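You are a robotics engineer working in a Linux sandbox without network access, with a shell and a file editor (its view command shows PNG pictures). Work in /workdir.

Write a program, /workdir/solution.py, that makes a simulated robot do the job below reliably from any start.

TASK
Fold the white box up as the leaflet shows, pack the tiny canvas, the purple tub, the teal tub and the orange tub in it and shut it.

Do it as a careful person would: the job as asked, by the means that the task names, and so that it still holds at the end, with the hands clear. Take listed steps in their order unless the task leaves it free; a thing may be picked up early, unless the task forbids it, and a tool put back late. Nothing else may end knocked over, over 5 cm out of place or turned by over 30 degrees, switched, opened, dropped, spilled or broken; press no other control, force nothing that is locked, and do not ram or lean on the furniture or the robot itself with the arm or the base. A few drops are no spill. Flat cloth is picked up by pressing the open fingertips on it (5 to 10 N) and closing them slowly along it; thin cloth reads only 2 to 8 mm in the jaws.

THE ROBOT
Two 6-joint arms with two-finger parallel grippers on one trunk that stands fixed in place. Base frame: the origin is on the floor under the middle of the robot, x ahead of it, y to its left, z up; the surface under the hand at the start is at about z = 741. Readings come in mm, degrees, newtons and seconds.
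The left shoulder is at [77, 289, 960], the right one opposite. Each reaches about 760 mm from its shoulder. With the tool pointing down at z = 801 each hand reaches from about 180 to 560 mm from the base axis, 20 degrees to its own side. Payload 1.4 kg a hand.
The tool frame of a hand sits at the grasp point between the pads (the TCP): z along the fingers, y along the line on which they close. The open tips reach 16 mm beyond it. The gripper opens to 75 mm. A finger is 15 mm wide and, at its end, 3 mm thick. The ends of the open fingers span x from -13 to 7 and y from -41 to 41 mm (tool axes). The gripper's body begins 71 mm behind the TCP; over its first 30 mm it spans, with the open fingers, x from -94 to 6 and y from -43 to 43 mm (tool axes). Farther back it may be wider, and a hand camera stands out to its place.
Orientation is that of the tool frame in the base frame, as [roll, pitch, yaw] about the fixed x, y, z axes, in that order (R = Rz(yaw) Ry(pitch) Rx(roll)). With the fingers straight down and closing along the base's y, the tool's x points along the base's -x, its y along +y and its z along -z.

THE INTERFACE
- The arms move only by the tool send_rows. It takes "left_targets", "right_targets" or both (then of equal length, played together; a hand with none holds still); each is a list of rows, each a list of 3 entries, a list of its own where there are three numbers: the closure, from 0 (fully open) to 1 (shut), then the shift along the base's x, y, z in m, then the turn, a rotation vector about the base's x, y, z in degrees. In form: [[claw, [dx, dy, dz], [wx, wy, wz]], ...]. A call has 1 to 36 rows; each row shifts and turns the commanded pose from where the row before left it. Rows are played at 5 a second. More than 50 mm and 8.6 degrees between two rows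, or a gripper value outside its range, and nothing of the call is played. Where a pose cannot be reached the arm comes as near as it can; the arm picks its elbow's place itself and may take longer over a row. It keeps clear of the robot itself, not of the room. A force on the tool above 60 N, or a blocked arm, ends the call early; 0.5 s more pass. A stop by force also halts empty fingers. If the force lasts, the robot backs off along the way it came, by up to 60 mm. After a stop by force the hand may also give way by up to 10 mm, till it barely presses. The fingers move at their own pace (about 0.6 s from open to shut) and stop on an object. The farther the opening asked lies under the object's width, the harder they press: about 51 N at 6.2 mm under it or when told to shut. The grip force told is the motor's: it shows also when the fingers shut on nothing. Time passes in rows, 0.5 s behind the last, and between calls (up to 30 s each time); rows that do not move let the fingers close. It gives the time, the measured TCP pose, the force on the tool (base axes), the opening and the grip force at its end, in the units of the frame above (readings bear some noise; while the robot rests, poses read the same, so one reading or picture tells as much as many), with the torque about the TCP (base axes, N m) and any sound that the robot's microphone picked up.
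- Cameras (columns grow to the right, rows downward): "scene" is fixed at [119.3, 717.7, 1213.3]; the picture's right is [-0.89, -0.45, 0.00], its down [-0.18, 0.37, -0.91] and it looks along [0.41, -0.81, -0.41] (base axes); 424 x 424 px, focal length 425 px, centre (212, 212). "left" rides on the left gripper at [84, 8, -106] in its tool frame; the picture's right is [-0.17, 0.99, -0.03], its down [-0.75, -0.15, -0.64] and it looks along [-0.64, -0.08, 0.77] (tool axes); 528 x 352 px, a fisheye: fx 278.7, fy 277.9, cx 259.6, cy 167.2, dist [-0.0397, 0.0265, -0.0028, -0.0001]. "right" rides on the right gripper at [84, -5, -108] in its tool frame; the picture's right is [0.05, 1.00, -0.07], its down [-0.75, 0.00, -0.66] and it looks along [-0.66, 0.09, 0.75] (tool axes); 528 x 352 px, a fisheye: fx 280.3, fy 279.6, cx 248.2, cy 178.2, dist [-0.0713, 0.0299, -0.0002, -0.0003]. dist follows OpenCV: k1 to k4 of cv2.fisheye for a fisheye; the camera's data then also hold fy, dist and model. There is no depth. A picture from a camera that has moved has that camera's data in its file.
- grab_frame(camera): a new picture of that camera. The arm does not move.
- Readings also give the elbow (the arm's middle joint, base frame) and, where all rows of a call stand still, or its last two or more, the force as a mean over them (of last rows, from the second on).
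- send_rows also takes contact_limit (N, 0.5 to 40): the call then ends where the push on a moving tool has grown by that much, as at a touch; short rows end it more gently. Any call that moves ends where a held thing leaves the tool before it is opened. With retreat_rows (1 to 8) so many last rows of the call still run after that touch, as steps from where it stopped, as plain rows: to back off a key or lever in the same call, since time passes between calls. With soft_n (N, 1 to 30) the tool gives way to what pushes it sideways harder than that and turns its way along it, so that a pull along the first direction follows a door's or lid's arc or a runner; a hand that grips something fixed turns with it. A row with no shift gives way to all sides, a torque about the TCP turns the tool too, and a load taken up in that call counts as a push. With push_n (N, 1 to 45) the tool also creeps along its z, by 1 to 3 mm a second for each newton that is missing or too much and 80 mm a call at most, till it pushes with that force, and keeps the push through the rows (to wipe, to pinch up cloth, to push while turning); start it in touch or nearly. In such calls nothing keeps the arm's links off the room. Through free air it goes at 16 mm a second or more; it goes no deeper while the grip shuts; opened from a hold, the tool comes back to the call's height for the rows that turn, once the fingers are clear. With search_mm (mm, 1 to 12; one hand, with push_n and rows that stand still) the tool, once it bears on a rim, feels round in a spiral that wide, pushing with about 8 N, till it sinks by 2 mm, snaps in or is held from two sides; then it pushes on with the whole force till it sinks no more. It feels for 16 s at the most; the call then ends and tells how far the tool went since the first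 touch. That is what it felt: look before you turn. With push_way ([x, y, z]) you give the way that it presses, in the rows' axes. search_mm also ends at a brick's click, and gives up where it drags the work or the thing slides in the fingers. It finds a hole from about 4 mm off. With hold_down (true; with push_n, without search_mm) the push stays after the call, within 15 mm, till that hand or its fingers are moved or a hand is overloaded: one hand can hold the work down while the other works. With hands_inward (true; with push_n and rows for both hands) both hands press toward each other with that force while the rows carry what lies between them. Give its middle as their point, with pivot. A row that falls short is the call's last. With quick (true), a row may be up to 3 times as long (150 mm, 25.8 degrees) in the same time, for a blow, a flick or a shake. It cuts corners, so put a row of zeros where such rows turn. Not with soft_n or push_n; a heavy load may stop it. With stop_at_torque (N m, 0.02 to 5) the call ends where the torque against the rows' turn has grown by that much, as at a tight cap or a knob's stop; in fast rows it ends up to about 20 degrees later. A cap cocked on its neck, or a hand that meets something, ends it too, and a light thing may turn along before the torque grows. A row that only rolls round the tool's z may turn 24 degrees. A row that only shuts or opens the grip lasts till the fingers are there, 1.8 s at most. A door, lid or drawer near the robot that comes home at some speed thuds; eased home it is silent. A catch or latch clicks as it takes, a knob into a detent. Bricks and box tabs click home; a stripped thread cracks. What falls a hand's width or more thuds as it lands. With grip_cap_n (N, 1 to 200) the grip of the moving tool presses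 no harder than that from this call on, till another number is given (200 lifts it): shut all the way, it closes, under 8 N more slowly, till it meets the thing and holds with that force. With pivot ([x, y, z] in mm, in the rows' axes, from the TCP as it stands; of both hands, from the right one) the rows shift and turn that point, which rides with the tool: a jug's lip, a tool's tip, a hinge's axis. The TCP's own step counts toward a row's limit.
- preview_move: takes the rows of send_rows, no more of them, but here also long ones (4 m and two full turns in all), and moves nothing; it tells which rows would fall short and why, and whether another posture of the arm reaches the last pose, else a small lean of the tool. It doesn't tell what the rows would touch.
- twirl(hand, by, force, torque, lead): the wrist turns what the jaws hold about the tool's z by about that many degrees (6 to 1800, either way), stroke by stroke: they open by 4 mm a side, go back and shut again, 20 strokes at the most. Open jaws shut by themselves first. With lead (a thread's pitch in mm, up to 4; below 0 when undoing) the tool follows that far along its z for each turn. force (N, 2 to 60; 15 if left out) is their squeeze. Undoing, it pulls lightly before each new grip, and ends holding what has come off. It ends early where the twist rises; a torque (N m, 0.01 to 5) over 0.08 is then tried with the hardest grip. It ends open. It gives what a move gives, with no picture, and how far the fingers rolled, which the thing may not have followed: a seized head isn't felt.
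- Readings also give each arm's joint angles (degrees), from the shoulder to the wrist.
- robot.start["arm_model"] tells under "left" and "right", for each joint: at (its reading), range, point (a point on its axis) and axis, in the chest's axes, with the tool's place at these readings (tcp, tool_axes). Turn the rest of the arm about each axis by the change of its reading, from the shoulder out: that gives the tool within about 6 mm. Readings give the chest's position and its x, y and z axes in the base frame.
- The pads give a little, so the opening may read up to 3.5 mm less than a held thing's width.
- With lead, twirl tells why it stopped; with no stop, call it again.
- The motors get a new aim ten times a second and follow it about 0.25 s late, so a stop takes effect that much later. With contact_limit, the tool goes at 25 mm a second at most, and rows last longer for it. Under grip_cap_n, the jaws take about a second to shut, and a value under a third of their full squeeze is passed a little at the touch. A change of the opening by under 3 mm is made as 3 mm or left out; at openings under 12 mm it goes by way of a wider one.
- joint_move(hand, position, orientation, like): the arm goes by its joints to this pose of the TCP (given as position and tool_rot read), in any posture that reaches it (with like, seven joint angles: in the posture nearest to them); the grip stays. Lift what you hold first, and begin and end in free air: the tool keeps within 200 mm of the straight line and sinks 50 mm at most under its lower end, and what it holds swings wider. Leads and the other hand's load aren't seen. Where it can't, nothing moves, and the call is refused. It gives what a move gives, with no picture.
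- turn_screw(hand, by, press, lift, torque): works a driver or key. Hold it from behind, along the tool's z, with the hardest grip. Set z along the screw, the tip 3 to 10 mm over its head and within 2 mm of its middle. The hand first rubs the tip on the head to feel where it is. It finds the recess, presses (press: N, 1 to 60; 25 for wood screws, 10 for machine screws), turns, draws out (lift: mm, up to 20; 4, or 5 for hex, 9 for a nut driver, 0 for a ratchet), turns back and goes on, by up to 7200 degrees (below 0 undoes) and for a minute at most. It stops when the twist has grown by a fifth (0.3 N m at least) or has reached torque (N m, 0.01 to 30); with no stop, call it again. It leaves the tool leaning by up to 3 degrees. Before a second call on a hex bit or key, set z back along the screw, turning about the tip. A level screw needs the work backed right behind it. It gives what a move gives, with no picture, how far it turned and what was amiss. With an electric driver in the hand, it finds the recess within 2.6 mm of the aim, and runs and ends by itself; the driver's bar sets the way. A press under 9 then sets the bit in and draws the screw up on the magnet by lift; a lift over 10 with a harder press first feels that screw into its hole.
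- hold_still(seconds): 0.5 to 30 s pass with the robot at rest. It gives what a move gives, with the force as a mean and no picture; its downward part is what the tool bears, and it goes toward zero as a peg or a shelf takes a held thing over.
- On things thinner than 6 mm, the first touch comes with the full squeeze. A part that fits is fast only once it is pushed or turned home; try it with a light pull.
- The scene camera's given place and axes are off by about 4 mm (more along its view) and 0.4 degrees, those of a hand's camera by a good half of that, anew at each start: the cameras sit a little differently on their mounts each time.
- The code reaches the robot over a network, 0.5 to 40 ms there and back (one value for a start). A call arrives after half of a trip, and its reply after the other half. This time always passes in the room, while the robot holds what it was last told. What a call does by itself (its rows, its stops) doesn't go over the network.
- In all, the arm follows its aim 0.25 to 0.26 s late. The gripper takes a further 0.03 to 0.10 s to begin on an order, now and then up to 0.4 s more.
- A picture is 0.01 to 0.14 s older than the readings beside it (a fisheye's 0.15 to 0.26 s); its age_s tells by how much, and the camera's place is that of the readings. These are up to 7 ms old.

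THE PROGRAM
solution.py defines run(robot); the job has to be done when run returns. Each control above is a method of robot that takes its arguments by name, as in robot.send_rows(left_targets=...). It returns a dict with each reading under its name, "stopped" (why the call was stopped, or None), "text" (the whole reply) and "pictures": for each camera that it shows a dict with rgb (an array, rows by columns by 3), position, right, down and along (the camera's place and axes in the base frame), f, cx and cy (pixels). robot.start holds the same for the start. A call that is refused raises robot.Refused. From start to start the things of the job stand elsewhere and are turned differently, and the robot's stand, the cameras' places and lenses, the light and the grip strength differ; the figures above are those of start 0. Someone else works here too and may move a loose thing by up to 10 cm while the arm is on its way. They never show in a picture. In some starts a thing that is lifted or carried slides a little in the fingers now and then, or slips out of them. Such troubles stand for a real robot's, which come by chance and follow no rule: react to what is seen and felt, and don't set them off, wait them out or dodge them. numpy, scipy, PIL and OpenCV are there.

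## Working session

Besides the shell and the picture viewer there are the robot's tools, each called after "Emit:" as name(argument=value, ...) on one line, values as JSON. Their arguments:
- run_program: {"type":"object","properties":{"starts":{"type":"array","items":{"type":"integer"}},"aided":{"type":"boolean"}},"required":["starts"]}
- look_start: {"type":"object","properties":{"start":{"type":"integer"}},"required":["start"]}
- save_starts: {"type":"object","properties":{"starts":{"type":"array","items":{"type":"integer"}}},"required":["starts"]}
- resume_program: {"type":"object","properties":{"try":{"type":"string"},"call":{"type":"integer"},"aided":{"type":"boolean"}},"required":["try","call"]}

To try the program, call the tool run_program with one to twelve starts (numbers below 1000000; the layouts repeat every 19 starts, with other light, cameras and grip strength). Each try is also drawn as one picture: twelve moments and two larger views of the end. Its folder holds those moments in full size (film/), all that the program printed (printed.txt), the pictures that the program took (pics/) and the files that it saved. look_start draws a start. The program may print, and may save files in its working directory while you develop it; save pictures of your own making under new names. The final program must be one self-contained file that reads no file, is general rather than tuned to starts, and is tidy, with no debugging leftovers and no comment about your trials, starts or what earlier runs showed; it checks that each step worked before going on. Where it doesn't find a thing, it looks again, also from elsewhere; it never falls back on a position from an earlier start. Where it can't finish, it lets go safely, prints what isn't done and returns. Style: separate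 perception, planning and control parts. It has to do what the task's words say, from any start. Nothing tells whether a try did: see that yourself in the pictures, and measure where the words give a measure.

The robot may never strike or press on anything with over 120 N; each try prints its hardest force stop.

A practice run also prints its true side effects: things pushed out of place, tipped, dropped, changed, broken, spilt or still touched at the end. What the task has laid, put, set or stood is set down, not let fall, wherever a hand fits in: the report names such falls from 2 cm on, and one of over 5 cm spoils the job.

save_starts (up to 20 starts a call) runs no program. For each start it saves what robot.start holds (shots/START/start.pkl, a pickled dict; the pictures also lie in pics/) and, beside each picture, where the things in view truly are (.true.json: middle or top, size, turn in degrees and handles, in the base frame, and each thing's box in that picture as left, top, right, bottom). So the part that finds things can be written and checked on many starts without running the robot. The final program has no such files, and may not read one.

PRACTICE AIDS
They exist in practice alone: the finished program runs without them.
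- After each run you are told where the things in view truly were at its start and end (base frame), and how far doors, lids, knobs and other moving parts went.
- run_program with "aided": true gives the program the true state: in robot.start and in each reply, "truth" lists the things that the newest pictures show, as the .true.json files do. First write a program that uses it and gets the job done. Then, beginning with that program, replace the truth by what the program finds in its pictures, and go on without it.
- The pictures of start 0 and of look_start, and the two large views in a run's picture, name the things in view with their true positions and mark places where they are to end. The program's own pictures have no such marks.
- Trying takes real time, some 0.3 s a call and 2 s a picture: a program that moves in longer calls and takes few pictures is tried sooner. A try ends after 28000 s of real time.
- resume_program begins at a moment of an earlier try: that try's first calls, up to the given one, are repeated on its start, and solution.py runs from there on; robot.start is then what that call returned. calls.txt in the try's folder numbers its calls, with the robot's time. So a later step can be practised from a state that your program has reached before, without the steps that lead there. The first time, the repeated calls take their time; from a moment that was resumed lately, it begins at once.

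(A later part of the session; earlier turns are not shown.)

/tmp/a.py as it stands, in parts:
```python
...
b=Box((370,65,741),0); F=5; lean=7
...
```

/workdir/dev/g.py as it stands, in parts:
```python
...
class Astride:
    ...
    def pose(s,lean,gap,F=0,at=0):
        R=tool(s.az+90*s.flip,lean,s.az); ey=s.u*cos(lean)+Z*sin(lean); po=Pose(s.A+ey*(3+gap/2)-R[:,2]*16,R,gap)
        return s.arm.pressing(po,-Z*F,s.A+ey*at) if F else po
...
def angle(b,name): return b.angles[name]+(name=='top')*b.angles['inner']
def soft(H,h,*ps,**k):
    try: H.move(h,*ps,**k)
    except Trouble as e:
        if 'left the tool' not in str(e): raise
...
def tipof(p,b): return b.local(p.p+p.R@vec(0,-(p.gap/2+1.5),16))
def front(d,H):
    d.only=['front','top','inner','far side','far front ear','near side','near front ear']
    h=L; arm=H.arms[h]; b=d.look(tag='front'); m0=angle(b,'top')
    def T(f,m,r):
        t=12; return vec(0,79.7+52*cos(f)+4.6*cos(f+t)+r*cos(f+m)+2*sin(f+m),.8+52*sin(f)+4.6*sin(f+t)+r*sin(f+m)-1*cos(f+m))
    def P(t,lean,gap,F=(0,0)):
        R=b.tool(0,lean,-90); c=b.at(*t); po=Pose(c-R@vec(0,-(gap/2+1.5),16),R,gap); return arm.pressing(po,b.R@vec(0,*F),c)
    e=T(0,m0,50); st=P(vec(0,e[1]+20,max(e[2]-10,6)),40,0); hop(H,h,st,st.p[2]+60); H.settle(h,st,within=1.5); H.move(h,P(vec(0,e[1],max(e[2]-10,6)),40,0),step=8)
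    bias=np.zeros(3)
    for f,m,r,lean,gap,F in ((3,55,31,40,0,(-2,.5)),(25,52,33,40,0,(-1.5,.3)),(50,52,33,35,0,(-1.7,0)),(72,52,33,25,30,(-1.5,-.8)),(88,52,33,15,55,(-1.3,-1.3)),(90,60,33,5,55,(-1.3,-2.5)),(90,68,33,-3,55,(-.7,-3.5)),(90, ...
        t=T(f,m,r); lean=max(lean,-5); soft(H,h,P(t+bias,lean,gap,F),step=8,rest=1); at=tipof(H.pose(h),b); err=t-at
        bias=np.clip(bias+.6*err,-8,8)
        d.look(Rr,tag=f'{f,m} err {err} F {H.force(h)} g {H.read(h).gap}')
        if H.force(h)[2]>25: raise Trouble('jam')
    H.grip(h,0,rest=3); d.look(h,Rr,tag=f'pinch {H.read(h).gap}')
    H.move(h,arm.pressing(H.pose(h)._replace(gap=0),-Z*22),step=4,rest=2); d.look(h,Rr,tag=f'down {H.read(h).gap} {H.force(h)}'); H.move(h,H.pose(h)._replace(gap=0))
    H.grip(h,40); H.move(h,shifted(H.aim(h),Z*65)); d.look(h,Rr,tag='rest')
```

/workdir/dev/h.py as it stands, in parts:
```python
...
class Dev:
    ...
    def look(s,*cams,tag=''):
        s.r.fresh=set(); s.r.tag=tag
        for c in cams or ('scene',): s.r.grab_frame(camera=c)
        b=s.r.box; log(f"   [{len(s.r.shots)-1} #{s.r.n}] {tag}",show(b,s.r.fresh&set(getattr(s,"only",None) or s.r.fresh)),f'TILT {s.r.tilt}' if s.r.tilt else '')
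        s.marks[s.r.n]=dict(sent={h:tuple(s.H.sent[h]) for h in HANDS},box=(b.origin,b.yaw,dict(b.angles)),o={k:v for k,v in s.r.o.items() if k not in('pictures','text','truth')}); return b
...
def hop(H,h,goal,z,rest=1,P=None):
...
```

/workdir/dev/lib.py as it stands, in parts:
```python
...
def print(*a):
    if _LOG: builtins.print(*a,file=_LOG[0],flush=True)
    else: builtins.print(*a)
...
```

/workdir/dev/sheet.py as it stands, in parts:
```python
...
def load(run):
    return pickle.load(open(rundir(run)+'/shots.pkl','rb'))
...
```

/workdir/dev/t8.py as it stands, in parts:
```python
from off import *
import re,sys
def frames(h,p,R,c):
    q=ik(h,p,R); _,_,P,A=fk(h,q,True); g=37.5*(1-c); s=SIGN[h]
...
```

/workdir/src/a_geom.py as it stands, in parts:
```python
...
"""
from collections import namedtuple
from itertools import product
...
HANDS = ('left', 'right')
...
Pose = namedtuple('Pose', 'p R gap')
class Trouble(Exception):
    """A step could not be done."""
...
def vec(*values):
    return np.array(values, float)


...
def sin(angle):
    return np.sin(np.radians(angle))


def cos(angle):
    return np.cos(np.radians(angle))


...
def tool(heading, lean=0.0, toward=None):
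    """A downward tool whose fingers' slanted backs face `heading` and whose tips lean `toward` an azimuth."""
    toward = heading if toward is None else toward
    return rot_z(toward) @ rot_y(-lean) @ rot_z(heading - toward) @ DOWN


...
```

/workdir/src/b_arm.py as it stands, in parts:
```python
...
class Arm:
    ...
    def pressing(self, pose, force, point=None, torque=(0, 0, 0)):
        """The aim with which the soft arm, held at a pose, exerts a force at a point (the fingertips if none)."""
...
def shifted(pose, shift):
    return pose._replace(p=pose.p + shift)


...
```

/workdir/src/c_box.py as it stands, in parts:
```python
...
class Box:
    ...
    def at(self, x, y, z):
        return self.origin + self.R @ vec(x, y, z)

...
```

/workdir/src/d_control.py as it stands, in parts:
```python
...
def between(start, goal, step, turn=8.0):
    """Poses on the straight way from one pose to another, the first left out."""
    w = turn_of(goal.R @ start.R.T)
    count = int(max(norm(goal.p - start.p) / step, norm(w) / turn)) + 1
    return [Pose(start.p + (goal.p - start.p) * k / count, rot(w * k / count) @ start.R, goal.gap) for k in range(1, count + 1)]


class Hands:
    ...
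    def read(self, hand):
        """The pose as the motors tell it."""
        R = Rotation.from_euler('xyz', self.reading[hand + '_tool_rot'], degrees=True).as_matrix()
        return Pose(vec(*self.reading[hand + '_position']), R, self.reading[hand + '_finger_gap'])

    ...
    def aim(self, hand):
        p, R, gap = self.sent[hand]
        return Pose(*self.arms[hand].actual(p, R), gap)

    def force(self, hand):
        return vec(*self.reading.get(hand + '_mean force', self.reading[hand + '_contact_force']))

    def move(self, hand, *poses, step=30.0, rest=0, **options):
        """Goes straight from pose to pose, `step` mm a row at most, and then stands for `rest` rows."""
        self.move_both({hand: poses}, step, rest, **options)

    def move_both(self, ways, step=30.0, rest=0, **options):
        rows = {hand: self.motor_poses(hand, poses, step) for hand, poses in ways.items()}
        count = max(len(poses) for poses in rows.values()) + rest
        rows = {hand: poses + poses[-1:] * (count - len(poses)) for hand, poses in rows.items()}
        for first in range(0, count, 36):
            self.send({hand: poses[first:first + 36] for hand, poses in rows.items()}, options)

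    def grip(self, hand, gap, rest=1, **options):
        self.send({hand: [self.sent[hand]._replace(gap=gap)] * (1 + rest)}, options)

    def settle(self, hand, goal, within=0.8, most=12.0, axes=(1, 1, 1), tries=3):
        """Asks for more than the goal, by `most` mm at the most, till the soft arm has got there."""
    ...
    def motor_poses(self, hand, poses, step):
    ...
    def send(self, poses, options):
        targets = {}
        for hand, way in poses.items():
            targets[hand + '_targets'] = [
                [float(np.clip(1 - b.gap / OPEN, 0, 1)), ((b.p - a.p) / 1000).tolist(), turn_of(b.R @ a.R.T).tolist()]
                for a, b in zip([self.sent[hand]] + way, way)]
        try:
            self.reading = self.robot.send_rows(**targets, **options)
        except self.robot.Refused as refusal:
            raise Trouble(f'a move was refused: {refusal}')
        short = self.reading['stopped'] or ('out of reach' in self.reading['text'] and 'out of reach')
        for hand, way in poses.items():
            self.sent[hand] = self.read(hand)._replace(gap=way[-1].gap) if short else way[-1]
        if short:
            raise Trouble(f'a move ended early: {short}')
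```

```bash
cd /workdir/dev && ./lg | tr '|' '\n' | sed -E 's/\[(3[0-9]+)[0-9.]* ([0-9]+)[0-9.]* 747\]/[\1 \2]/'
```

```text
 [0 #328] top [370 65] 2.9 
#332 t=406 placed l aim [-27.1 140.4 -7.6] at [-36.4 135.2 1.7] F [-0.1 0.7 22.1] gap 55.0 
[1 #334] closed gap 52.2 f 19.8 Fz 20 pin [1.3 0.5] [370 65] 2.9 
[2 #336] top gap 48.2 f 8.3 Fz 19 pin [6.1 3.5] [371 63] 3.0 top=1 inner=47 
[3 #338] open gap 75.0 f 0.1 Fz -1 pin [1.2 7.5] [371 63] 3.0 top=-1 inner=15 
[4 #340] [371 63] 3.0 fbe=-13 nbe=-43 
#343 t=418 press l aim [1 120.1 -8.8] at [-3.1 109.1 1.9] F [0.2 0.3 21.3] gap 0.0 
[5 #344] far back ear [371 63] 3.0 fbe=-13 
gap 2.0 
[6 #348] top 150 2.2 [-1.5 4 6.7] [366 61] 0.2 fs=91 fbe=146 ns=99 
[7 #352] rest [366 61] 0.3 fs=91 fbe=80 ns=99 
[8 #353] near back ear [366 61] 0.3 fs=91 fbe=80 ns=99 
gap 0.8 
[9 #357] top 150 1.1 [0.2 6.3 3] [358 60] -1.9 fs=90 fbe=80 ns=89 nbe=150 
[10 #361] rest [358 60] -1.9 fs=90 fbe=80 ns=91 nbe=82 
[11 #363] [358 60] -1.8 inner=15 ffe=-13 ns=91 nfe=-42 
#366 t=459 press r aim [-0.9 -189.3 -17.2] at [-3.8 -163.5 2.9] F [1.2 -1 21.8] gap 0.0 
[12 #367] far front ear [358 60] -1.8 inner=15 
gap 2.8 
[13 #371] top 145 1.8 [-0.2 -2.1 2.6] [361 64] -2.2 front=4 fs=92 ffe=142 TILT 4 
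[14 #375] rest [361 65] -2.3 fs=91 ffe=78 
[15 #376] near front ear [361 65] -2.3 fs=91 ffe=78 
gap 0.0 
[16 #380] top 145 0.0 [0.4 -0.3 -0.1] [360 62] -1.9 front=1 top=1 ns=80 nfe=-17 
[17 #384] rest [360 62] -1.9 front=1 ns=80 nfe=-17 
[18 #386] [359 63] -1.9 front=1 top=1 inner=15 ns=80 nfe=-17 
#389 t=500 press r aim [-18.5 -63.1 -15.9] at [-22.3 -37.8 1.1] F [1 0.4 20.4] gap 0.0 
[19 #390] front [359 63] -1.8 front=1 top=1 inner=15 fs=91 ffe=77 ns=80 nfe=-17 
[20 #395] (3, 55) err [-0.3 -1.7 -3] F [0.5 2.1 -0.6] g 0.0 [359 63] -1.8 front=7 top=9 inner=40 fs=90 ffe=77 ns=80 nfe=-17 
[21 #397] (25, 52) err [-0.3 -2 0.3] F [1.9 1.3 -1] g 0.0 [359 63] -1.9 front=27 top=8 inner=34 fs=86 ffe=78 ns=80 nfe=-17 
[22 #399] (50, 52) err [-0.1 2.6 -2.1] F [-0.3 1.9 -1] g 0.0 [359 63] -2.0 front=54 top=9 inner=36 fs=82 ffe=83 ns=80 nfe=-17 
[23 #401] (72, 52) err [-0.6 1.2 -1.6] F [-1.3 1 0.8] g 30.0 [359 63] -1.9 front=74 top=10 inner=39 fs=82 ffe=87 ns=80 nfe=-17 
[24 #403] (88, 52) err [-1 2.8 -0.5] F [0.3 0.8 1.5] g 55.2 [359 63] -2.0 front=88 top=12 inner=44 fs=82 ffe=89 ns=80 nfe=-18 
[25 #405] (90, 60) err [-1.4 1.4 1.1] F [-2.1 0.9 2.8] g 55.2 [359 63] -1.7 front=90 top=13 inner=51 fs=82 ffe=91 ns=80 nfe=-18 
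[26 #407] (90, 68) err [-1.7 -0.3 2.9] F [-1.4 0.7 2] g 55.0 [359 63] -1.9 front=89 top=13 inner=64 fs=82 ffe=89 ns=80 nfe=-19 
[27 #409] (90, 77) err [-0.9 -4.5 2.5] F [-1.6 1 1.8] g 55.0 [359 63] -1.9 front=84 top=13 inner=76 fs=82 ffe=89 ns=80 nfe=-19 
[28 #411] (90, 88) err [-0.8 -2.5 0.5] F [0.3 0.3 2.5] g 55.0 [359 63] -1.9 front=87 top=13 inner=81 fs=82 ffe=89 ns=80 nfe=-19 
[29 #413] (90, 100) err [-0.7 -4.1 0.5] F [-1 0.8 2.3] g 50.0 [359 63] -1.9 front=87 top=13 inner=93 fs=84 ffe=89 ns=80 nfe=-19 
[30 #415] (90, 112) err [-0.5 -3.3 -0.1] F [-0.2 0.3 1.9] g 44.9 [359 63] -1.9 front=88 top=12 inner=105 fs=85 ffe=89 ns=80 nfe=-19 
[31 #417] (90, 125) err [-0.1 -2.3 -0.5] F [-1.1 0.5 2.8] g 36.0 [359 63] -1.7 front=90 top=11 inner=118 fs=86 ffe=90 ns=80 nfe=-19 
[32 #419] (90, 140) err [0.1 -0.3 -2.7] F [0.5 0.1 4.9] g 25.9 [359 63] -1.8 front=90 top=16 inner=122 fs=86 ffe=90 ns=80 nfe=-19 
#420 ['stopped in row 2 (left hand): the held thing left the tool; the commanded pose is now the measured one'] 
[33 #421] (90, 160) err [-0.5 0.6 -11.2] F [0.6 -0.2 2.2] g 13.9 [359 64] -2.0 front=90 top=23 inner=130 fs=87 ffe=90 ns=80 nfe=-20 
[35 #424] pinch 5.0 [359 63] -2.2 front=91 top=48 inner=131 fs=88 ffe=90 ns=80 nfe=-20 
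[37 #427] down 5.0 [3.2 1.2 28.4] [359 63] -2.2 front=91 top=49 inner=130 fs=88 ffe=90 ns=80 nfe=-20 
[39 #432] rest [358 76] -1.7 front=52 top=26 inner=76 fs=89 ffe=87 ns=82 nfe=-21 
[42 #435] [358 76] -1.7 front=52 top=26 inner=76 fs=89 ffe=87 fbe=79 ns=82 nfe=-21 nbe=82 
```

```bash
cd /workdir/dev && cat > x1.py <<'E'
START=11; RESUME=(38,435)
def main(d,H):
    d.only=['front','top','inner','far side','far front ear']
    h=L; arm=H.arms[h]; b=d.look(tag='front')
    def T(f,t,m,r): return vec(0,79.7+52*cos(f)+4.6*cos(f+t)+r*cos(f+m)+2*sin(f+m),.8+52*sin(f)+4.6*sin(f+t)+r*sin(f+m)-1*cos(f+m))
    def P(t,lean,gap,F=(0,0)):
        R=b.tool(0,lean,-90); c=b.at(*t); po=Pose(c-R@vec(0,-(gap/2+1.5),16),R,gap); return arm.pressing(po,b.R@vec(0,*F),c)
    r=24; st=P(T(52,26,102,r)+vec(0,3,8),15,45); hop(H,h,st,st.p[2]+30); H.settle(h,st,within=1.5)
    bias=np.zeros(3)
    for f,t,m,lean,gap,F in ((55,28,108,15,45,(-1,-1)),(72,30,112,10,45,(-1,-2)),(88,35,118,5,40,(-1,-4)),(90,45,130,0,32,(0,-5)),(90,55,142,0,24,(0,-5)),(90,65,153,0,17,(0,-4)),(90,75,163,0,12,(0,-4)),(90,85,172,0,8,(0,-4))):
        t=T(f,t,m,r); soft(H,h,P(t+bias,lean,gap,F),step=8,rest=1); at=tipof(H.pose(h),b); err=t-at
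        bias=np.clip(bias+.6*err,-8,8)
        d.look(Rr,tag=f'{f,m} err {err} F {H.force(h)} g {H.read(h).gap}')
        if H.force(h)[2]>25: raise Trouble('jam')
    H.grip(h,0,rest=3,grip_cap_n=12); d.look(h,Rr,tag=f'pinch {H.read(h).gap}')
    H.grip(h,40); H.move(h,shifted(H.aim(h),Z*65)); d.look(h,Rr,tag='rest')
E
./mx f.py g.py x1.py
```

```text
calls
460
```

Emit:
resume_program(try="038_start11", call=435, aided=true)

```text
start 11: the program ran to its end; ended at 540 s after 13 calls; force stops 0; side effects: kit box is still touched; kit box inner is still touched; picture: runs/039_start11/film.png
truly, at the start (base frame, mm): white box middle [379.0, 136.0, 748.0], turned -178.0 degrees; tiny canvas middle [520.0, -329.0, 756.0], turned -7.0 degrees; white box inside top [380.0, 135.0, 749.0], turned -178.0 degrees; purple tub middle [561.0, 151.0, 763.0], turned 79.0 degrees; teal tub middle [564.0, -135.0, 763.0], turned 59.0 degrees; orange tub middle [572.0, 44.0, 763.0], turned -57.0 degrees; white box right side middle [267.0, 133.0, 748.0], turned to -0.0 degrees (shut 90.0, open 0.0); white box right back ear middle [271.0, 28.0, 748.0], turned to 0.0 degrees (shut 90.0, open 0.0); white box back wall middle [382.0, 30.0, 748.0], turned to -0.0 degrees (shut 90.0, open 0.0); white box right front ear middle [265.0, 239.0, 748.0], turned to -0.0 degrees (shut 90.0, open 0.0); white box front wall middle [376.0, 242.0, 748.0], turned to -0.0 degrees (shut 90.0, open 0.0); white box right lid wing middle [283.0, -78.0, 748.0], turned to 0.0 degrees (shut 90.0, open 0.0); white box lid flap middle [388.0, -170.0, 748.0], turned to 0.0 degrees (shut 90.0, open 0.0); white box wall top middle [376.0, 270.0, 748.0], turned to -0.0 degrees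 (shut 90.0, open 0.0); white box lid middle [385.0, -72.0, 748.0], turned to 0.0 degrees (shut 90.0, open 0.0); white box left side middle [492.0, 139.0, 748.0], turned to -0.0 degrees (shut 90.0, open 0.0)
truly, at the end (base frame, mm): white box middle [358.0, 76.0, 748.0], turned 178.0 degrees; tiny canvas middle [520.0, -329.0, 756.0], turned -7.0 degrees; white box inside top [358.0, 74.0, 749.0], turned 178.0 degrees; purple tub middle [561.0, 151.0, 763.0], turned 79.0 degrees; teal tub middle [569.0, -139.0, 768.0], turned 88.0 degrees; orange tub middle [572.0, 44.0, 763.0], turned -57.0 degrees; white box wall top middle [361.0, 172.0, 800.0], turned to 28.6 degrees (shut 90.0, open 0.0); white box inner wall middle [360.0, 146.0, 799.0], turned to 87.6 degrees (shut 90.0, open 0.0); white box front wall middle [361.0, 164.0, 773.0], turned to 71.1 degrees (shut 90.0, open 0.0); white box right back ear middle [294.0, -4.0, 778.0], turned to 81.8 degrees (shut 90.0, open 0.0); white box back wall middle [356.0, -30.0, 748.0], turned to 0.0 degrees (shut 90.0, open 0.0); white box left front ear middle [417.0, 145.0, 773.0], turned to 102.7 degrees (shut 90.0, open 0.0); white box left back ear middle [414.0, -8.0, 773.0], turned to 79.3 degrees (shut 90.0, open 0.0); white box right side middle [269.0, 78.0, 774.0], turned to 81.9 degrees (shut 90.0, open 0.0); white box right front ear middle [261.0, 183.0, 772.0], turned to -20.9 degrees (shut 90.0, open 0.0); white box left side middle [444.0, 73.0, 774.0], turned to 91.6 degrees (shut 90.0, open 0.0)
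truly, parts that move: white box right side turns from 90 (shut) to 0 (open) degrees: -0 at the start, -0 to 99.2 on the way, 81.9 at the end; white box right back ear turns from 90 (shut) to 0 (open) degrees: 0 at the start, -43 to 150.4 on the way, 81.8 at the end; white box back wall turns from 90 (shut) to 0 (open) degrees: -0 at the start, -14.6 to 0.5 on the way, 0 at the end; white box right front ear turns from 90 (shut) to 0 (open) degrees: -0 at the start, -42.4 to -0 on the way, -20.9 at the end; white box front wall turns from 90 (shut) to 0 (open) degrees: -0 at the start, -0.7 to 90.6 on the way, 71.1 at the end; white box right lid wing turns from 90 (shut) to 0 (open) degrees: 0 at the start, 0 to 89 on the way, 88.8 at the end; white box lid flap turns from 90 (shut) to 0 (open) degrees: 0 at the start, 0 to 82.5 on the way, 82.2 at the end; white box wall top turns from 90 (shut) to 0 (open) degrees: -0 at the start, -1.4 to 49.1 on the way, 28.6 at the end
```

```bash
cd /workdir/dev && cat > l <<'E'
#!/bin/bash
./lg $1 | tr '|' '\n' | sed -E 's/\[([2-4][0-9]{2})[0-9.]* (-?[0-9]+)[0-9.]* 7[0-9][0-9]\]/[\1 \2]/'
E
chmod +x l; ./l
```

```text
 [0 #436] front [358 76] -1.7 front=52 top=26 inner=76 fs=89 ffe=87 
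[1 #442] (55, 108) err [-0.3 1.9 0.1] F [-0.2 0.3 0.6] g 44.9 [358 75] -1.5 front=54 top=28 inner=85 fs=89 ffe=87 
[2 #444] (72, 112) err [0.1 1.1 0.2] F [0.1 2 3.7] g 44.9 [358 75] -1.7 front=70 top=29 inner=87 fs=91 ffe=102 
[3 #446] (88, 118) err [2.7 -13 -4.6] F [2.2 8.2 24.5] g 39.5 [358 75] -1.7 front=71 top=29 inner=88 fs=92 ffe=103 
[4 #448] (90, 130) err [7.2 -15 -5.5] F [3.4 6.1 30.8] g 31.6 [358 75] -1.6 front=71 top=29 inner=88 fs=92 ffe=103 
ERR (Trouble('jam'), [528, 704])
```

```bash
cd /workdir/dev && for r in 29 30 31; do ./l $r | grep -E "(top|inner)=" | grep -vE "front=[2-9][0-9]|front=10" | cut -c1-170 | sed "s/^/$r /" | tail -12; done
```

```text
30 [13 #333] top [367 65] 2.7 top=1 ffe=84 ns=78 nfe=85 nbe=84 nw=89 
30 [14 #338] closed gap 53.5 f 14.1 Fz 19 pin [1.1 0.1] [367 66] 2.6 top=1 ffe=84 nfe=85 nbe=84 nw=89 
30 [15 #340] top gap 49.7 f 0.0 Fz 22 pin [-1.2 1.6] [370 56] 2.0 top=10 inner=39 ffe=144 nfe=85 nbe=84 nw=89 
30 [16 #342] open gap 74.8 f 0.0 Fz -1 pin [0.2 7.5] [368 58] 2.4 inner=14 ffe=84 nfe=85 nbe=84 nw=89 
30 [17 #343] top [368 58] 2.4 inner=14 ffe=84 nfe=85 nbe=84 nw=89 
30 [18 #348] top [74 51 59] gap 61.7 f 0.5 Fz 2 pin [7.2 2.1] [365 59] 1.9 front=1 top=9 inner=32 ffe=104 nfe=85 nbe=84 nw=89 
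30 [19 #350] [365 53] 2.4 inner=14 ffe=87 nfe=85 nbe=84 nw=89 
30 [20 #352] [365 53] 2.4 inner=14 ffe=87 nfe=85 nbe=84 nw=89 
30 [21 #356] front [391 57] 3.0 inner=14 fs=88 ffe=87 fbe=68 ns=78 nfe=85 nbe=84 
30 [22 #361] under [391 57] 3.0 inner=14 fs=88 ffe=87 fbe=68 ns=78 nfe=85 nbe=84 
30 [23 #363] (22, 45) [2.4 3.5 -0.5] 0.0 [391 57] 3.0 front=13 top=14 inner=38 fs=88 ffe=87 fbe=68 ns=78 nfe=85 nbe=84 
31  [0 #352] [365 53] 2.4 inner=14 ffe=87 nfe=85 
31 [1 #357] front [365 53] 2.4 inner=14 fs=62 ffe=87 ns=78 nfe=85 
31 [2 #361] under [365 53] 2.4 inner=14 fs=62 ffe=87 ns=78 nfe=85 
31 [3 #363] (18, 48) [1.2 2.9 -1.1] 0.0 [365 53] 2.4 front=11 top=12 inner=36 fs=62 ffe=87 ns=78 nfe=85 
```

```bash
cd /workdir/dev && cat > x1.py <<'E'
START=11; RESUME=(38,424)
def main(d,H):
    d.only=['front','top','inner','far side','far front ear']
    h=L; arm=H.arms[h]; b=d.look(tag='front')
    def P(x,z,lean,gap):
        R=b.tool(0,lean,180); return Pose(b.at(x,77.5,z)-R[:,2]*16,R,gap)
    H.grip(h,9); soft(H,h,P(-55,24,0,9),P(-55,28,25,9),step=8,rest=1); d.look(Rr,'scene',tag=f'lean {H.force(h)} {H.read(h).gap}')
    H.grip(h,0,rest=5,grip_cap_n=7)
    for z in (22,17,12,7,2,-3,-8,-13):
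        soft(H,h,P(-55,z,25,0),step=4,rest=2); d.look(Rr,tag=f'{z} {tipof(H.pose(h),b)} {H.force(h)} {H.read(h).gap}')
        if H.force(h)[2]>35: break
    d.look('scene',h)
    H.move(h,H.pose(h)._replace(gap=0)); H.grip(h,40); H.move(h,shifted(H.aim(h),Z*65)); d.look(h,Rr,tag='rest')
E
./mx f.py g.py x1.py
```

```text
calls
453
```

Emit:
resume_program(try="038_start11", call=424, aided=true)

```text
start 11: the program ran to its end; ended at 545 s after 25 calls; force stops 0; side effects: kit box left side is still touched; picture: runs/040_start11/film.png
truly, at the start (base frame, mm): white box middle [379.0, 136.0, 748.0], turned -178.0 degrees; tiny canvas middle [520.0, -329.0, 756.0], turned -7.0 degrees; white box inside top [380.0, 135.0, 749.0], turned -178.0 degrees; purple tub middle [561.0, 151.0, 763.0], turned 79.0 degrees; teal tub middle [564.0, -135.0, 763.0], turned 59.0 degrees; orange tub middle [572.0, 44.0, 763.0], turned -57.0 degrees; white box right side middle [267.0, 133.0, 748.0], turned to -0.0 degrees (shut 90.0, open 0.0); white box right back ear middle [271.0, 28.0, 748.0], turned to 0.0 degrees (shut 90.0, open 0.0); white box back wall middle [382.0, 30.0, 748.0], turned to -0.0 degrees (shut 90.0, open 0.0); white box right front ear middle [265.0, 239.0, 748.0], turned to -0.0 degrees (shut 90.0, open 0.0); white box front wall middle [376.0, 242.0, 748.0], turned to -0.0 degrees (shut 90.0, open 0.0); white box right lid wing middle [283.0, -78.0, 748.0], turned to 0.0 degrees (shut 90.0, open 0.0); white box lid flap middle [388.0, -170.0, 748.0], turned to 0.0 degrees (shut 90.0, open 0.0); white box wall top middle [376.0, 270.0, 748.0], turned to -0.0 degrees (shut 90.0, open 0.0); white box lid middle [385.0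, -72.0, 748.0], turned to 0.0 degrees (shut 90.0, open 0.0); white box left side middle [492.0, 139.0, 748.0], turned to -0.0 degrees (shut 90.0, open 0.0)
truly, at the end (base frame, mm): white box middle [307.0, 63.0, 748.0], turned -179.0 degrees; tiny canvas middle [520.0, -329.0, 756.0], turned -7.0 degrees; white box inside top [307.0, 62.0, 749.0], turned -179.0 degrees; purple tub middle [561.0, 151.0, 763.0], turned 79.0 degrees; teal tub middle [569.0, -139.0, 768.0], turned 88.0 degrees; orange tub middle [572.0, 44.0, 763.0], turned -57.0 degrees; white box inner wall middle [305.0, 151.0, 804.0], turned to 75.2 degrees (shut 90.0, open 0.0); white box left back ear middle [369.0, -18.0, 775.0], turned to 79.3 degrees (shut 90.0, open 0.0); white box wall top middle [305.0, 175.0, 792.0], turned to 30.2 degrees (shut 90.0, open 0.0); white box back wall middle [310.0, -43.0, 748.0], turned to 0.0 degrees (shut 90.0, open 0.0); white box left side middle [395.0, 65.0, 774.0], turned to 87.1 degrees (shut 90.0, open 0.0); white box front wall middle [305.0, 158.0, 769.0], turned to 51.8 degrees (shut 90.0, open 0.0); white box right back ear middle [247.0, -20.0, 777.0], turned to 81.9 degrees (shut 90.0, open 0.0); white box left front ear middle [364.0, 143.0, 775.0], turned to 85.7 degrees (shut 90.0, open 0.0); white box right side middle [218.0, 61.0, 774.0], turned to 82.6 degrees (shut 90.0, open 0.0); white box right front ear middle [203.0, 164.0, 772.0], turned to -26.5 degrees (shut 90.0, open 0.0)
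truly, parts that move: white box right side turns from 90 (shut) to 0 (open) degrees: -0 at the start, -0 to 99.2 on the way, 82.6 at the end; white box right back ear turns from 90 (shut) to 0 (open) degrees: 0 at the start, -43 to 150.4 on the way, 81.9 at the end; white box back wall turns from 90 (shut) to 0 (open) degrees: -0 at the start, -14.6 to 0.9 on the way, 0 at the end; white box right front ear turns from 90 (shut) to 0 (open) degrees: -0 at the start, -42.4 to -0 on the way, -26.5 at the end; white box front wall turns from 90 (shut) to 0 (open) degrees: -0 at the start, -0.7 to 90.6 on the way, 51.8 at the end; white box right lid wing turns from 90 (shut) to 0 (open) degrees: 0 at the start, 0 to 89 on the way, 88.8 at the end; white box lid flap turns from 90 (shut) to 0 (open) degrees: 0 at the start, 0 to 82.5 on the way, 82.2 at the end; white box wall top turns from 90 (shut) to 0 (open) degrees: -0 at the start, -1.4 to 54.7 on the way, 30.2 at the end
```

```bash
cd /workdir/dev && ./l
```

```text
 [0 #425] front [359 63] -2.2 front=91 top=48 inner=131 fs=88 ffe=90 
#427 ['stopped in row 4 (left hand): the held thing left the tool; the commanded pose is now the measured one'] 
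[2 #429] lean [0.3 0.5 -0.5] 8.5 [356 64] -2.4 front=90 top=46 inner=126 fs=88 ffe=90 TILT 1 
[3 #432] 22 [-58.2 70.1 31.5] [5.8 -0.1 13.5] 5.9 [309 62] 0.5 front=90 top=54 inner=125 fs=88 ffe=90 
[4 #434] 17 [-61.9 70.2 31] [7.1 -0.6 17.7] 6.0 [308 62] 1.0 front=90 top=55 inner=125 fs=88 ffe=90 
[5 #436] 12 [-63.8 70.5 30.2] [3.6 1.1 23.6] 6.0 [307 62] 1.1 front=90 top=55 inner=125 fs=88 ffe=90 
[6 #438] 7 [-65.1 70.5 28.4] [3 3.2 28.1] 6.0 [307 62] 1.0 front=90 top=55 inner=125 fs=88 ffe=90 
[7 #440] 2 [-66.5 71.1 27.8] [3.2 3.5 33.1] 6.0 [307 62] 1.0 front=90 top=55 inner=125 fs=88 ffe=90 TILT 1 
[8 #442] -3 [-67.2 71.5 27.4] [7.1 1.7 40] 6.0 [307 62] 1.0 front=90 top=54 inner=125 fs=88 ffe=90 
[10 #444] [307 62] 1.0 front=90 top=54 inner=125 fs=88 ffe=90 
[12 #449] rest [307 62] 1.2 front=52 top=30 inner=75 fs=87 ffe=86 
```

```bash
cd /workdir && python3 - <<'E'
s=open('src/d_control.py').read()
s=s.replace("""        if short:
            raise Trouble(f'a move ended early: {short}')""","""        if short and 'left the tool' in short:
            # Card that gives way between the fingers reads like a lost load; whoever carries a thing checks the gap.
            row = re.search(r'row (\\d+)', self.reading['text'])
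            done = min(int(row.group(1)) if row else 1, len(way) - 1)
            self.play({hand: between(self.sent[hand], way[done], 49.0, 8.5) + way[done + 1:] for hand, way in poses.items()}, 0, options)
        elif short:
            raise Trouble(f'a move ended early: {short}')""")
s=s.replace("""        rows = {hand: self.motor_poses(hand, poses, step) for hand, poses in ways.items()}
""","""        self.play({hand: self.motor_poses(hand, poses, step) for hand, poses in ways.items()}, rest, options)

    def play(self, rows, rest, options):
""")
open('src/d_control.py','w').write(s)
s=open('src/a_geom.py').read()
s=s.replace("from collections import namedtuple","import re\nfrom collections import namedtuple")
open('src/a_geom.py','w').write(s)
E
cd dev && sed -i 's/H.grip(h,9); soft/H.grip(h,10,rest=3); soft/' x1.py && ./mx f.py g.py x1.py
```

```text
calls
453
```

Emit:
resume_program(try="038_start11", call=424, aided=true)

```text
start 11: the program ran to its end; ended at 544 s after 23 calls; force stops 0; side effects: kit box is still touched; kit box left back ear is still touched; picture: runs/041_start11/film.png
truly, at the start (base frame, mm): white box middle [379.0, 136.0, 748.0], turned -178.0 degrees; tiny canvas middle [520.0, -329.0, 756.0], turned -7.0 degrees; white box inside top [380.0, 135.0, 749.0], turned -178.0 degrees; purple tub middle [561.0, 151.0, 763.0], turned 79.0 degrees; teal tub middle [564.0, -135.0, 763.0], turned 59.0 degrees; orange tub middle [572.0, 44.0, 763.0], turned -57.0 degrees; white box right side middle [267.0, 133.0, 748.0], turned to -0.0 degrees (shut 90.0, open 0.0); white box right back ear middle [271.0, 28.0, 748.0], turned to 0.0 degrees (shut 90.0, open 0.0); white box back wall middle [382.0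, 30.0, 748.0], turned to -0.0 degrees (shut 90.0, open 0.0); white box right front ear middle [265.0, 239.0, 748.0], turned to -0.0 degrees (shut 90.0, open 0.0); white box front wall middle [376.0, 242.0, 748.0], turned to -0.0 degrees (shut 90.0, open 0.0); white box right lid wing middle [283.0, -78.0, 748.0], turned to 0.0 degrees (shut 90.0, open 0.0); white box lid flap middle [388.0, -170.0, 748.0], turned to 0.0 degrees (shut 90.0, open 0.0); white box wall top middle [376.0, 270.0, 748.0], turned to -0.0 degrees (shut 90.0, open 0.0); white box lid middle [385.0, -72.0, 748.0], turned to 0.0 degrees (shut 90.0, open 0.0); white box left side middle [492.0, 139.0, 748.0], turned to -0.0 degrees (shut 90.0, open 0.0)
truly, at the end (base frame, mm): white box middle [327.0, 71.0, 748.0], turned 180.0 degrees; tiny canvas middle [520.0, -329.0, 756.0], turned -7.0 degrees; white box inside top [327.0, 70.0, 749.0], turned 180.0 degrees; purple tub middle [561.0, 151.0, 763.0], turned 79.0 degrees; teal tub middle [569.0, -139.0, 768.0], turned 88.0 degrees; orange tub middle [572.0, 44.0, 763.0], turned -57.0 degrees; white box inner wall middle [328.0, 160.0, 804.0], turned to 75.0 degrees (shut 90.0, open 0.0); white box back wall middle [327.0, -35.0, 748.0], turned to 0.0 degrees (shut 90.0, open 0.0); white box left back ear middle [387.0, -14.0, 775.0], turned to 73.3 degrees (shut 90.0, open 0.0); white box wall top middle [328.0, 183.0, 792.0], turned to 28.8 degrees (shut 90.0, open 0.0); white box front wall middle [328.0, 167.0, 769.0], turned to 51.9 degrees (shut 90.0, open 0.0); white box right back ear middle [265.0, -10.0, 777.0], turned to 81.6 degrees (shut 90.0, open 0.0); white box left side middle [414.0, 71.0, 774.0], turned to 88.6 degrees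 (shut 90.0, open 0.0); white box left front ear middle [385.0, 150.0, 775.0], turned to 86.9 degrees (shut 90.0, open 0.0); white box right side middle [238.0, 72.0, 774.0], turned to 82.8 degrees (shut 90.0, open 0.0); white box right front ear middle [226.0, 175.0, 772.0], turned to -26.8 degrees (shut 90.0, open 0.0)
truly, parts that move: white box right side turns from 90 (shut) to 0 (open) degrees: -0 at the start, -0 to 82.8 on the way, 82.8 at the end; white box right back ear turns from 90 (shut) to 0 (open) degrees: 0 at the start, 0 to 82 on the way, 81.6 at the end; white box back wall turns from 90 (shut) to 0 (open) degrees: -0 at the start, -0 to 0.1 on the way, 0 at the end; white box right front ear turns from 90 (shut) to 0 (open) degrees: -0 at the start, -26.9 to -0 on the way, -26.8 at the end; white box front wall turns from 90 (shut) to 0 (open) degrees: -0 at the start, -0 to 90.6 on the way, 51.9 at the end; white box right lid wing turns from 90 (shut) to 0 (open) degrees: 0 at the start, 0 to 0 on the way, 0 at the end; white box lid flap turns from 90 (shut) to 0 (open) degrees: 0 at the start, 0 to 0 on the way, 0 at the end; white box wall top turns from 90 (shut) to 0 (open) degrees: -0 at the start, -0 to 52.1 on the way, 28.8 at the end
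```

```bash
cd /workdir/dev && ./l
```

```text
 [0 #425] front [359 63] -2.2 front=91 top=48 inner=131 fs=88 ffe=90 
[2 #429] lean [-1.5 3.5 7.6] 9.2 [330 65] 2.8 front=90 top=52 inner=126 fs=88 TILT 1 
[3 #432] 22 [-46.9 72.2 24] [1.2 5.4 15.8] 6.6 [330 65] 2.0 front=90 top=52 inner=127 fs=88 ffe=90 TILT 1 
[4 #434] 17 [-49.4 73.6 23.6] [0.8 4.1 23.4] 6.6 [330 65] 2.0 front=90 top=52 inner=127 fs=88 ffe=90 TILT 1 
[5 #436] 12 [-51.1 74.5 21.5] [0.7 5 26.8] 6.6 [330 65] 2.0 front=90 top=52 inner=127 fs=88 ffe=90 TILT 1 
[6 #438] 7 [-52.4 74.5 20.4] [1.2 6.7 32.4] 6.6 [330 65] 2.0 front=90 top=52 inner=127 fs=88 ffe=90 TILT 1 
[7 #440] 2 [-52.5 74.6 20.5] [-0.1 6 39.5] 6.6 [330 65] 1.9 front=91 top=52 inner=127 fs=88 ffe=90 TILT 2 
[9 #442] [330 65] 1.9 front=91 top=52 inner=127 fs=88 ffe=90 TILT 2 
[11 #447] rest [327 71] -0.3 front=52 top=29 inner=75 fs=89 ffe=87 
```

```bash
cd /workdir/dev && python3 sheet.py last "[0,1,7,8,9]" 1
```

```text
(no output)
```

View /workdir/v/s.png

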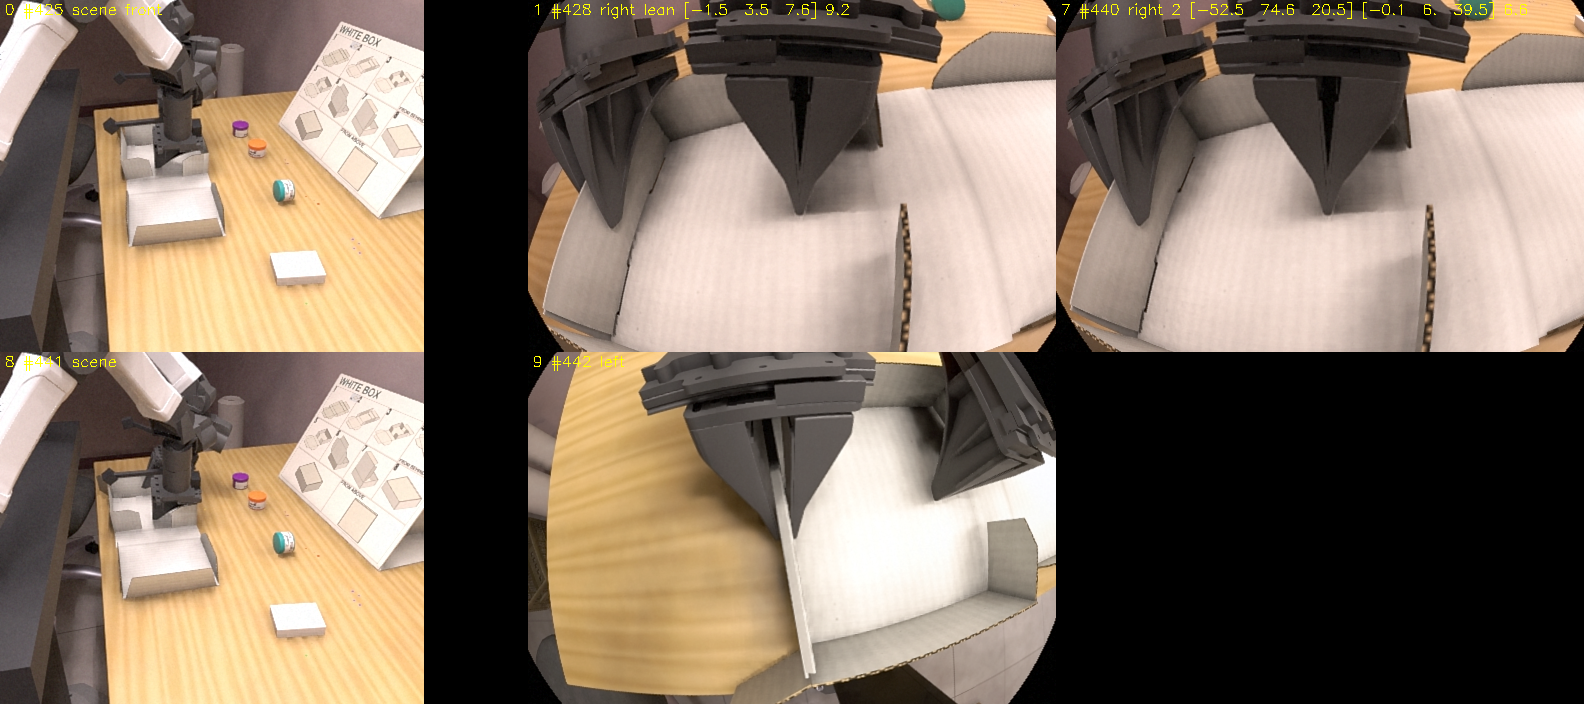

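```bash
cd /workdir/dev && python3 - <<'E'
import pickle
for r in ('038','041'):
  S=pickle.load(open(f'/workdir/runs/{r}_start11/shots.pkl','rb'))
  for s in S[29:38:2] if r=='038' else S[:4]: o=s['o']; print(r,s['n'],o['right_position'],o['right_tool_rot'],o['right_contact_force'])
E
```

```text
038 413 [337.7, 22.2, 763.7] [164.4, 0.5, -179.7] [-0.4, -0.1, 19.7]
038 417 [337.7, 22.2, 763.7] [164.4, 0.5, -179.7] [0.9, -0.3, 18.7]
038 421 [337.7, 25.8, 766.8] [163.3, 0.2, -179.7] [-0.5, -0.3, 2.0]
038 424 [337.5, 24.4, 766.4] [163.7, 0.3, -179.8] [-1.0, -1.5, 2.8]
038 427 [337.7, 24.3, 766.3] [163.7, 0.4, -179.8] [-0.1, -0.9, 2.1]
041 425 [337.7, 24.5, 766.3] [163.7, 0.3, -179.8] [-1.3, -1.6, 2.5]
041 428 [334.1, 23.8, 767.3] [163.7, -0.7, -179.7] [-0.2, -1.2, 6.3]
041 429 [334.1, 23.8, 767.3] [163.7, -0.7, -179.7] [-0.2, -1.2, 6.3]
041 432 [333.9, 23.4, 767.2] [163.9, -0.7, -179.7] [-0.7, -0.2, 4.2]
```

```bash
cd /workdir && python3 - <<'E'
s=open('src/d_control.py').read()
a=s.index("        for hand, way in poses.items():\n            self.sent[hand] = self.read")
s=s[:a]+'''        ways = {**{hand: [self.sent[hand]] * len(way) for hand in HANDS}, **poses}
        self.sent = {hand: self.read(hand)._replace(gap=way[-1].gap) if short else way[-1] for hand, way in ways.items()}
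        if short and 'left the tool' in short:
            # Card that gives way between the fingers reads like a lost load; whoever carries a thing checks the gap.
            row = re.search(r'row (\\d+)', self.reading['text'])
            done = min(int(row.group(1)) if row else 1, len(way) - 1)
            self.play({hand: between(self.sent[hand], way[done], 49.0, 8.5) + way[done + 1:] for hand, way in ways.items()}, 0, options)
        elif short:
            raise Trouble(f'a move ended early: {short}')
'''
open('src/d_control.py','w').write(s)
s=open('dev/g.py').read()
s=s[:s.index('def front(')]+'''def front(d,H,x=-52):
    d.only=['front','top','inner','far side','far front ear','near side','near front ear']
    h=L; arm=H.arms[h]; b=d.look(tag='front'); m0=angle(b,'top')
    def T(f,m,r):
        t=12; return vec(x,79.7+52*cos(f)+4.6*cos(f+t)+r*cos(f+m)+2*sin(f+m),.8+52*sin(f)+4.6*sin(f+t)+r*sin(f+m)-1*cos(f+m))
    def P(t,lean,gap,F=(0,0)):
        R=b.tool(0,lean,-90); c=b.at(*t); po=Pose(c-R@vec(0,-(gap/2+1.5),16),R,gap); return arm.pressing(po,b.R@vec(0,*F),c)
    e=T(0,m0,50); st=P(vec(x,e[1]+20,max(e[2]-10,6)),40,0); hop(H,h,st,st.p[2]+60); H.settle(h,st,within=1.5); H.move(h,P(vec(x,e[1],max(e[2]-10,6)),40,0),step=8)
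    bias=np.zeros(3)
    for f,m,r,lean,gap,F in ((3,55,31,40,0,(-2,.5)),(25,52,33,40,0,(-1.5,.3)),(50,52,33,35,0,(-1.7,0)),(72,52,33,25,30,(-1.5,-.8)),(88,52,33,15,55,(-1.3,-1.3)),(90,60,33,5,55,(-1.3,-2.5)),(90,68,33,0,55,(-1,-3)),(90,77,33,0,55,(-.5,-3)),(90,88,33,0,55,(-.3,-3.5)),(90,100,33,0,50,(0,-3.5)),(90,112,33,0,45,(0.3,-3.5)),(90,125,33,0,36,(.5,-4)),(90,140,33,0,26,(.5,-3))):
        t=T(f,m,r); H.move(h,P(t+bias,lean,gap,F),step=8,rest=1); at=tipof(H.pose(h),b); err=t-at
        bias=np.clip(bias+.6*err,-8,8)
        d.look(Rr,tag=f'{f,m} err {err} Fz {H.force(h)[2]}')
        if H.force(h)[2]>25: raise Trouble('jam')
    def Q(z,lean,gap):
        R=b.tool(0,lean,180); return Pose(b.at(x,77.5,z)-R[:,2]*16,R,gap)
    H.move(h,Q(30,0,13),Q(28,25,13),step=8,rest=1); H.grip(h,0,rest=5,grip_cap_n=7); d.look(Rr,tag=f'lean {H.force(h)} {H.read(h).gap}')
    for z in (20,14,8,3,-2,-7,-12,-17):
        H.move(h,Q(z,25,0),step=4,rest=2); d.look(Rr,tag=f'{z} {tipof(H.pose(h),b)} {H.force(h)} {H.read(h).gap}')
        if H.force(h)[2]>35: break
    H.move(h,H.pose(h)._replace(gap=0)); H.grip(h,40); H.move(h,shifted(H.aim(h),Z*65)); d.look(h,Rr,tag='rest')
'''
open('dev/g.py','w').write(s)
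E
cd dev; cat > x1.py <<'E'
START=11; RESUME=(38,390)
def main(d,H): front(d,H)
E
./mx f.py g.py x1.py
```

```text
calls
443
```

Emit:
resume_program(try="038_start11", call=390, aided=true)

```text
start 11: the program ran to its end; ended at 539 s after 51 calls; force stops 0; side effects: kit box is still touched; picture: runs/042_start11/film.png
truly, at the start (base frame, mm): white box middle [379.0, 136.0, 748.0], turned -178.0 degrees; tiny canvas middle [520.0, -329.0, 756.0], turned -7.0 degrees; white box inside top [380.0, 135.0, 749.0], turned -178.0 degrees; purple tub middle [561.0, 151.0, 763.0], turned 79.0 degrees; teal tub middle [564.0, -135.0, 763.0], turned 59.0 degrees; orange tub middle [572.0, 44.0, 763.0], turned -57.0 degrees; white box right side middle [267.0, 133.0, 748.0], turned to -0.0 degrees (shut 90.0, open 0.0); white box right back ear middle [271.0, 28.0, 748.0], turned to 0.0 degrees (shut 90.0, open 0.0); white box back wall middle [382.0, 30.0, 748.0], turned to -0.0 degrees (shut 90.0, open 0.0); white box right front ear middle [265.0, 239.0, 748.0], turned to -0.0 degrees (shut 90.0, open 0.0); white box front wall middle [376.0, 242.0, 748.0], turned to -0.0 degrees (shut 90.0, open 0.0); white box right lid wing middle [283.0, -78.0, 748.0], turned to 0.0 degrees (shut 90.0, open 0.0); white box lid flap middle [388.0, -170.0, 748.0], turned to 0.0 degrees (shut 90.0, open 0.0); white box wall top middle [376.0, 270.0, 748.0], turned to -0.0 degrees (shut 90.0, open 0.0); white box lid middle [385.0, -72.0, 748.0], turned to 0.0 degrees (shut 90.0, open 0.0); white box left side middle [492.0, 139.0, 748.0], turned to -0.0 degrees (shut 90.0, open 0.0)
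truly, at the end (base frame, mm): white box middle [359.0, 65.0, 748.0], turned 178.0 degrees; tiny canvas middle [520.0, -329.0, 756.0], turned -7.0 degrees; white box inside top [359.0, 63.0, 749.0], turned 178.0 degrees; purple tub middle [561.0, 151.0, 763.0], turned 79.0 degrees; teal tub middle [569.0, -139.0, 768.0], turned 88.0 degrees; orange tub middle [572.0, 44.0, 763.0], turned -57.0 degrees; white box right back ear middle [294.0, -14.0, 778.0], turned to 82.1 degrees (shut 90.0, open 0.0); white box wall top middle [362.0, 142.0, 800.0], turned to 87.9 degrees (shut 90.0, open 0.0); white box back wall middle [356.0, -41.0, 748.0], turned to 0.0 degrees (shut 90.0, open 0.0); white box right side middle [269.0, 67.0, 774.0], turned to 80.8 degrees (shut 90.0, open 0.0); white box inner wall middle [362.0, 139.0, 775.0], turned to 91.3 degrees (shut 90.0, open 0.0); white box front wall middle [362.0, 144.0, 774.0], turned to 89.4 degrees (shut 90.0, open 0.0); white box left back ear middle [416.0, -20.0, 774.0], turned to 79.4 degrees (shut 90.0, open 0.0); white box right front ear middle [262.0, 172.0, 772.0], turned to -20.5 degrees (shut 90.0, open 0.0); white box left side middle [446.0, 62.0, 774.0], turned to 89.2 degrees (shut 90.0, open 0.0); white box lid middle [353.0, -143.0, 748.0], turned to -0.0 degrees (shut 90.0, open 0.0)
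truly, parts that move: white box right side turns from 90 (shut) to 0 (open) degrees: -0 at the start, -0 to 99.2 on the way, 80.8 at the end; white box right back ear turns from 90 (shut) to 0 (open) degrees: 0 at the start, -43 to 150.4 on the way, 82.1 at the end; white box back wall turns from 90 (shut) to 0 (open) degrees: -0 at the start, -14.6 to 0.5 on the way, 0 at the end; white box right front ear turns from 90 (shut) to 0 (open) degrees: -0 at the start, -42.4 to -0 on the way, -20.5 at the end; white box front wall turns from 90 (shut) to 0 (open) degrees: -0 at the start, -0.7 to 90.5 on the way, 89.4 at the end; white box right lid wing turns from 90 (shut) to 0 (open) degrees: 0 at the start, 0 to 89 on the way, 88.8 at the end; white box lid flap turns from 90 (shut) to 0 (open) degrees: 0 at the start, 0 to 82.5 on the way, 82.2 at the end; white box wall top turns from 90 (shut) to 0 (open) degrees: -0 at the start, -1.4 to 89.4 on the way, 87.9 at the end
```

```bash
cd /workdir/dev && ./l
```

```text
 [0 #391] front [359 63] -1.8 front=1 top=1 inner=15 fs=91 ffe=77 ns=80 nfe=-17 
[1 #396] (3, 55) err [-0.2 -1.2 -3.7] Fz -0.9 [359 63] -1.8 front=7 top=9 inner=40 fs=90 ffe=77 ns=80 nfe=-17 
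[2 #398] (25, 52) err [-0.2 -1.9 0.3] Fz -0.7 [359 63] -1.8 front=28 top=8 inner=34 fs=86 ffe=78 ns=80 nfe=-17 
[3 #400] (50, 52) err [-0.6 2 -2.1] Fz -1.0 [359 63] -1.9 front=56 top=8 inner=34 fs=82 ffe=83 ns=80 nfe=-17 
[4 #402] (72, 52) err [-0.6 1.6 -1.9] Fz 1.0 [359 63] -1.9 front=75 top=9 inner=38 fs=82 ffe=87 ns=80 nfe=-17 
[5 #404] (88, 52) err [-1.3 2.1 0.2] Fz 3.5 [359 63] -1.9 front=88 top=12 inner=44 fs=82 ffe=89 ns=80 nfe=-18 
[6 #406] (90, 60) err [-1.7 1.2 1] Fz 3.6 [359 63] -1.7 front=89 top=13 inner=52 fs=82 ffe=90 ns=80 nfe=-18 
[7 #408] (90, 68) err [-1.4 0.9 1.6] Fz 1.9 [359 63] -1.7 front=89 top=13 inner=61 fs=82 ffe=90 ns=80 nfe=-18 
[8 #410] (90, 77) err [-0.7 -2.2 0.7] Fz 2.8 [359 63] -2.0 front=86 top=13 inner=70 fs=82 ffe=89 ns=80 nfe=-18 
[9 #412] (90, 88) err [-0.9 -2.3 0.4] Fz 2.7 [359 63] -1.9 front=87 top=13 inner=80 fs=82 ffe=89 ns=80 nfe=-18 
[10 #414] (90, 100) err [-0.7 -3.2 0.2] Fz 2.0 [359 63] -1.9 front=87 top=13 inner=92 fs=84 ffe=89 ns=80 nfe=-18 
[11 #416] (90, 112) err [-0.9 -1.8 0.8] Fz 2.1 [359 63] -1.7 front=89 top=12 inner=104 fs=84 ffe=90 ns=80 nfe=-19 
[12 #418] (90, 125) err [-0.4 -1.6 -0.4] Fz 4.4 [359 63] -2.0 front=90 top=12 inner=115 fs=85 ffe=90 ns=80 nfe=-19 
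[13 #420] (90, 140) err [-0.8 0.7 -2.5] Fz 6.6 [360 63] -2.1 front=90 top=20 inner=118 fs=86 ffe=90 ns=80 nfe=-19 
#421 ['stopped in row 5 (left hand): the held thing left the tool; the commanded pose is now the measured one'] 
[14 #424] lean [0.8 -0.7 1.7] 5.9 [359 64] -1.9 front=90 top=52 inner=127 fs=88 ffe=90 ns=81 nfe=-21 
[15 #426] 20 [-53.6 73.9 27.8] [5.6 -0.8 12] 5.9 [359 64] -1.9 front=90 top=54 inner=126 fs=88 ffe=90 ns=81 nfe=-21 
[16 #428] 14 [-55.7 74.3 27.5] [7.5 0.3 17.9] 5.9 [359 64] -1.9 front=90 top=55 inner=125 fs=88 ffe=90 ns=81 nfe=-21 
[17 #430] 8 [-57.2 74.8 25.2] [8.8 -1.6 24.1] 6.0 [359 64] -1.9 front=90 top=56 inner=123 fs=88 ffe=90 ns=81 nfe=-20 
[18 #432] 3 [-58.1 75.2 22.9] [8.4 -1.5 28.1] 6.3 [359 64] -1.8 front=90 top=72 inner=109 fs=89 ffe=90 ns=81 nfe=-20 
#433 ['heard: click, click'] 
[19 #434] -2 [-59.4 75.7 19.8] [2.4 0.2 29.6] 6.3 [359 64] -1.9 front=90 top=89 inner=91 fs=89 ffe=90 ns=81 nfe=-20 
[20 #436] -7 [-59.9 76.3 18.9] [-2.3 0.1 38.1] 6.3 [359 64] -1.9 front=90 top=89 inner=91 fs=89 ffe=90 ns=81 nfe=-20 
[22 #441] rest [359 64] -1.9 front=89 top=88 inner=91 fs=89 ns=81 nfe=-20 
```

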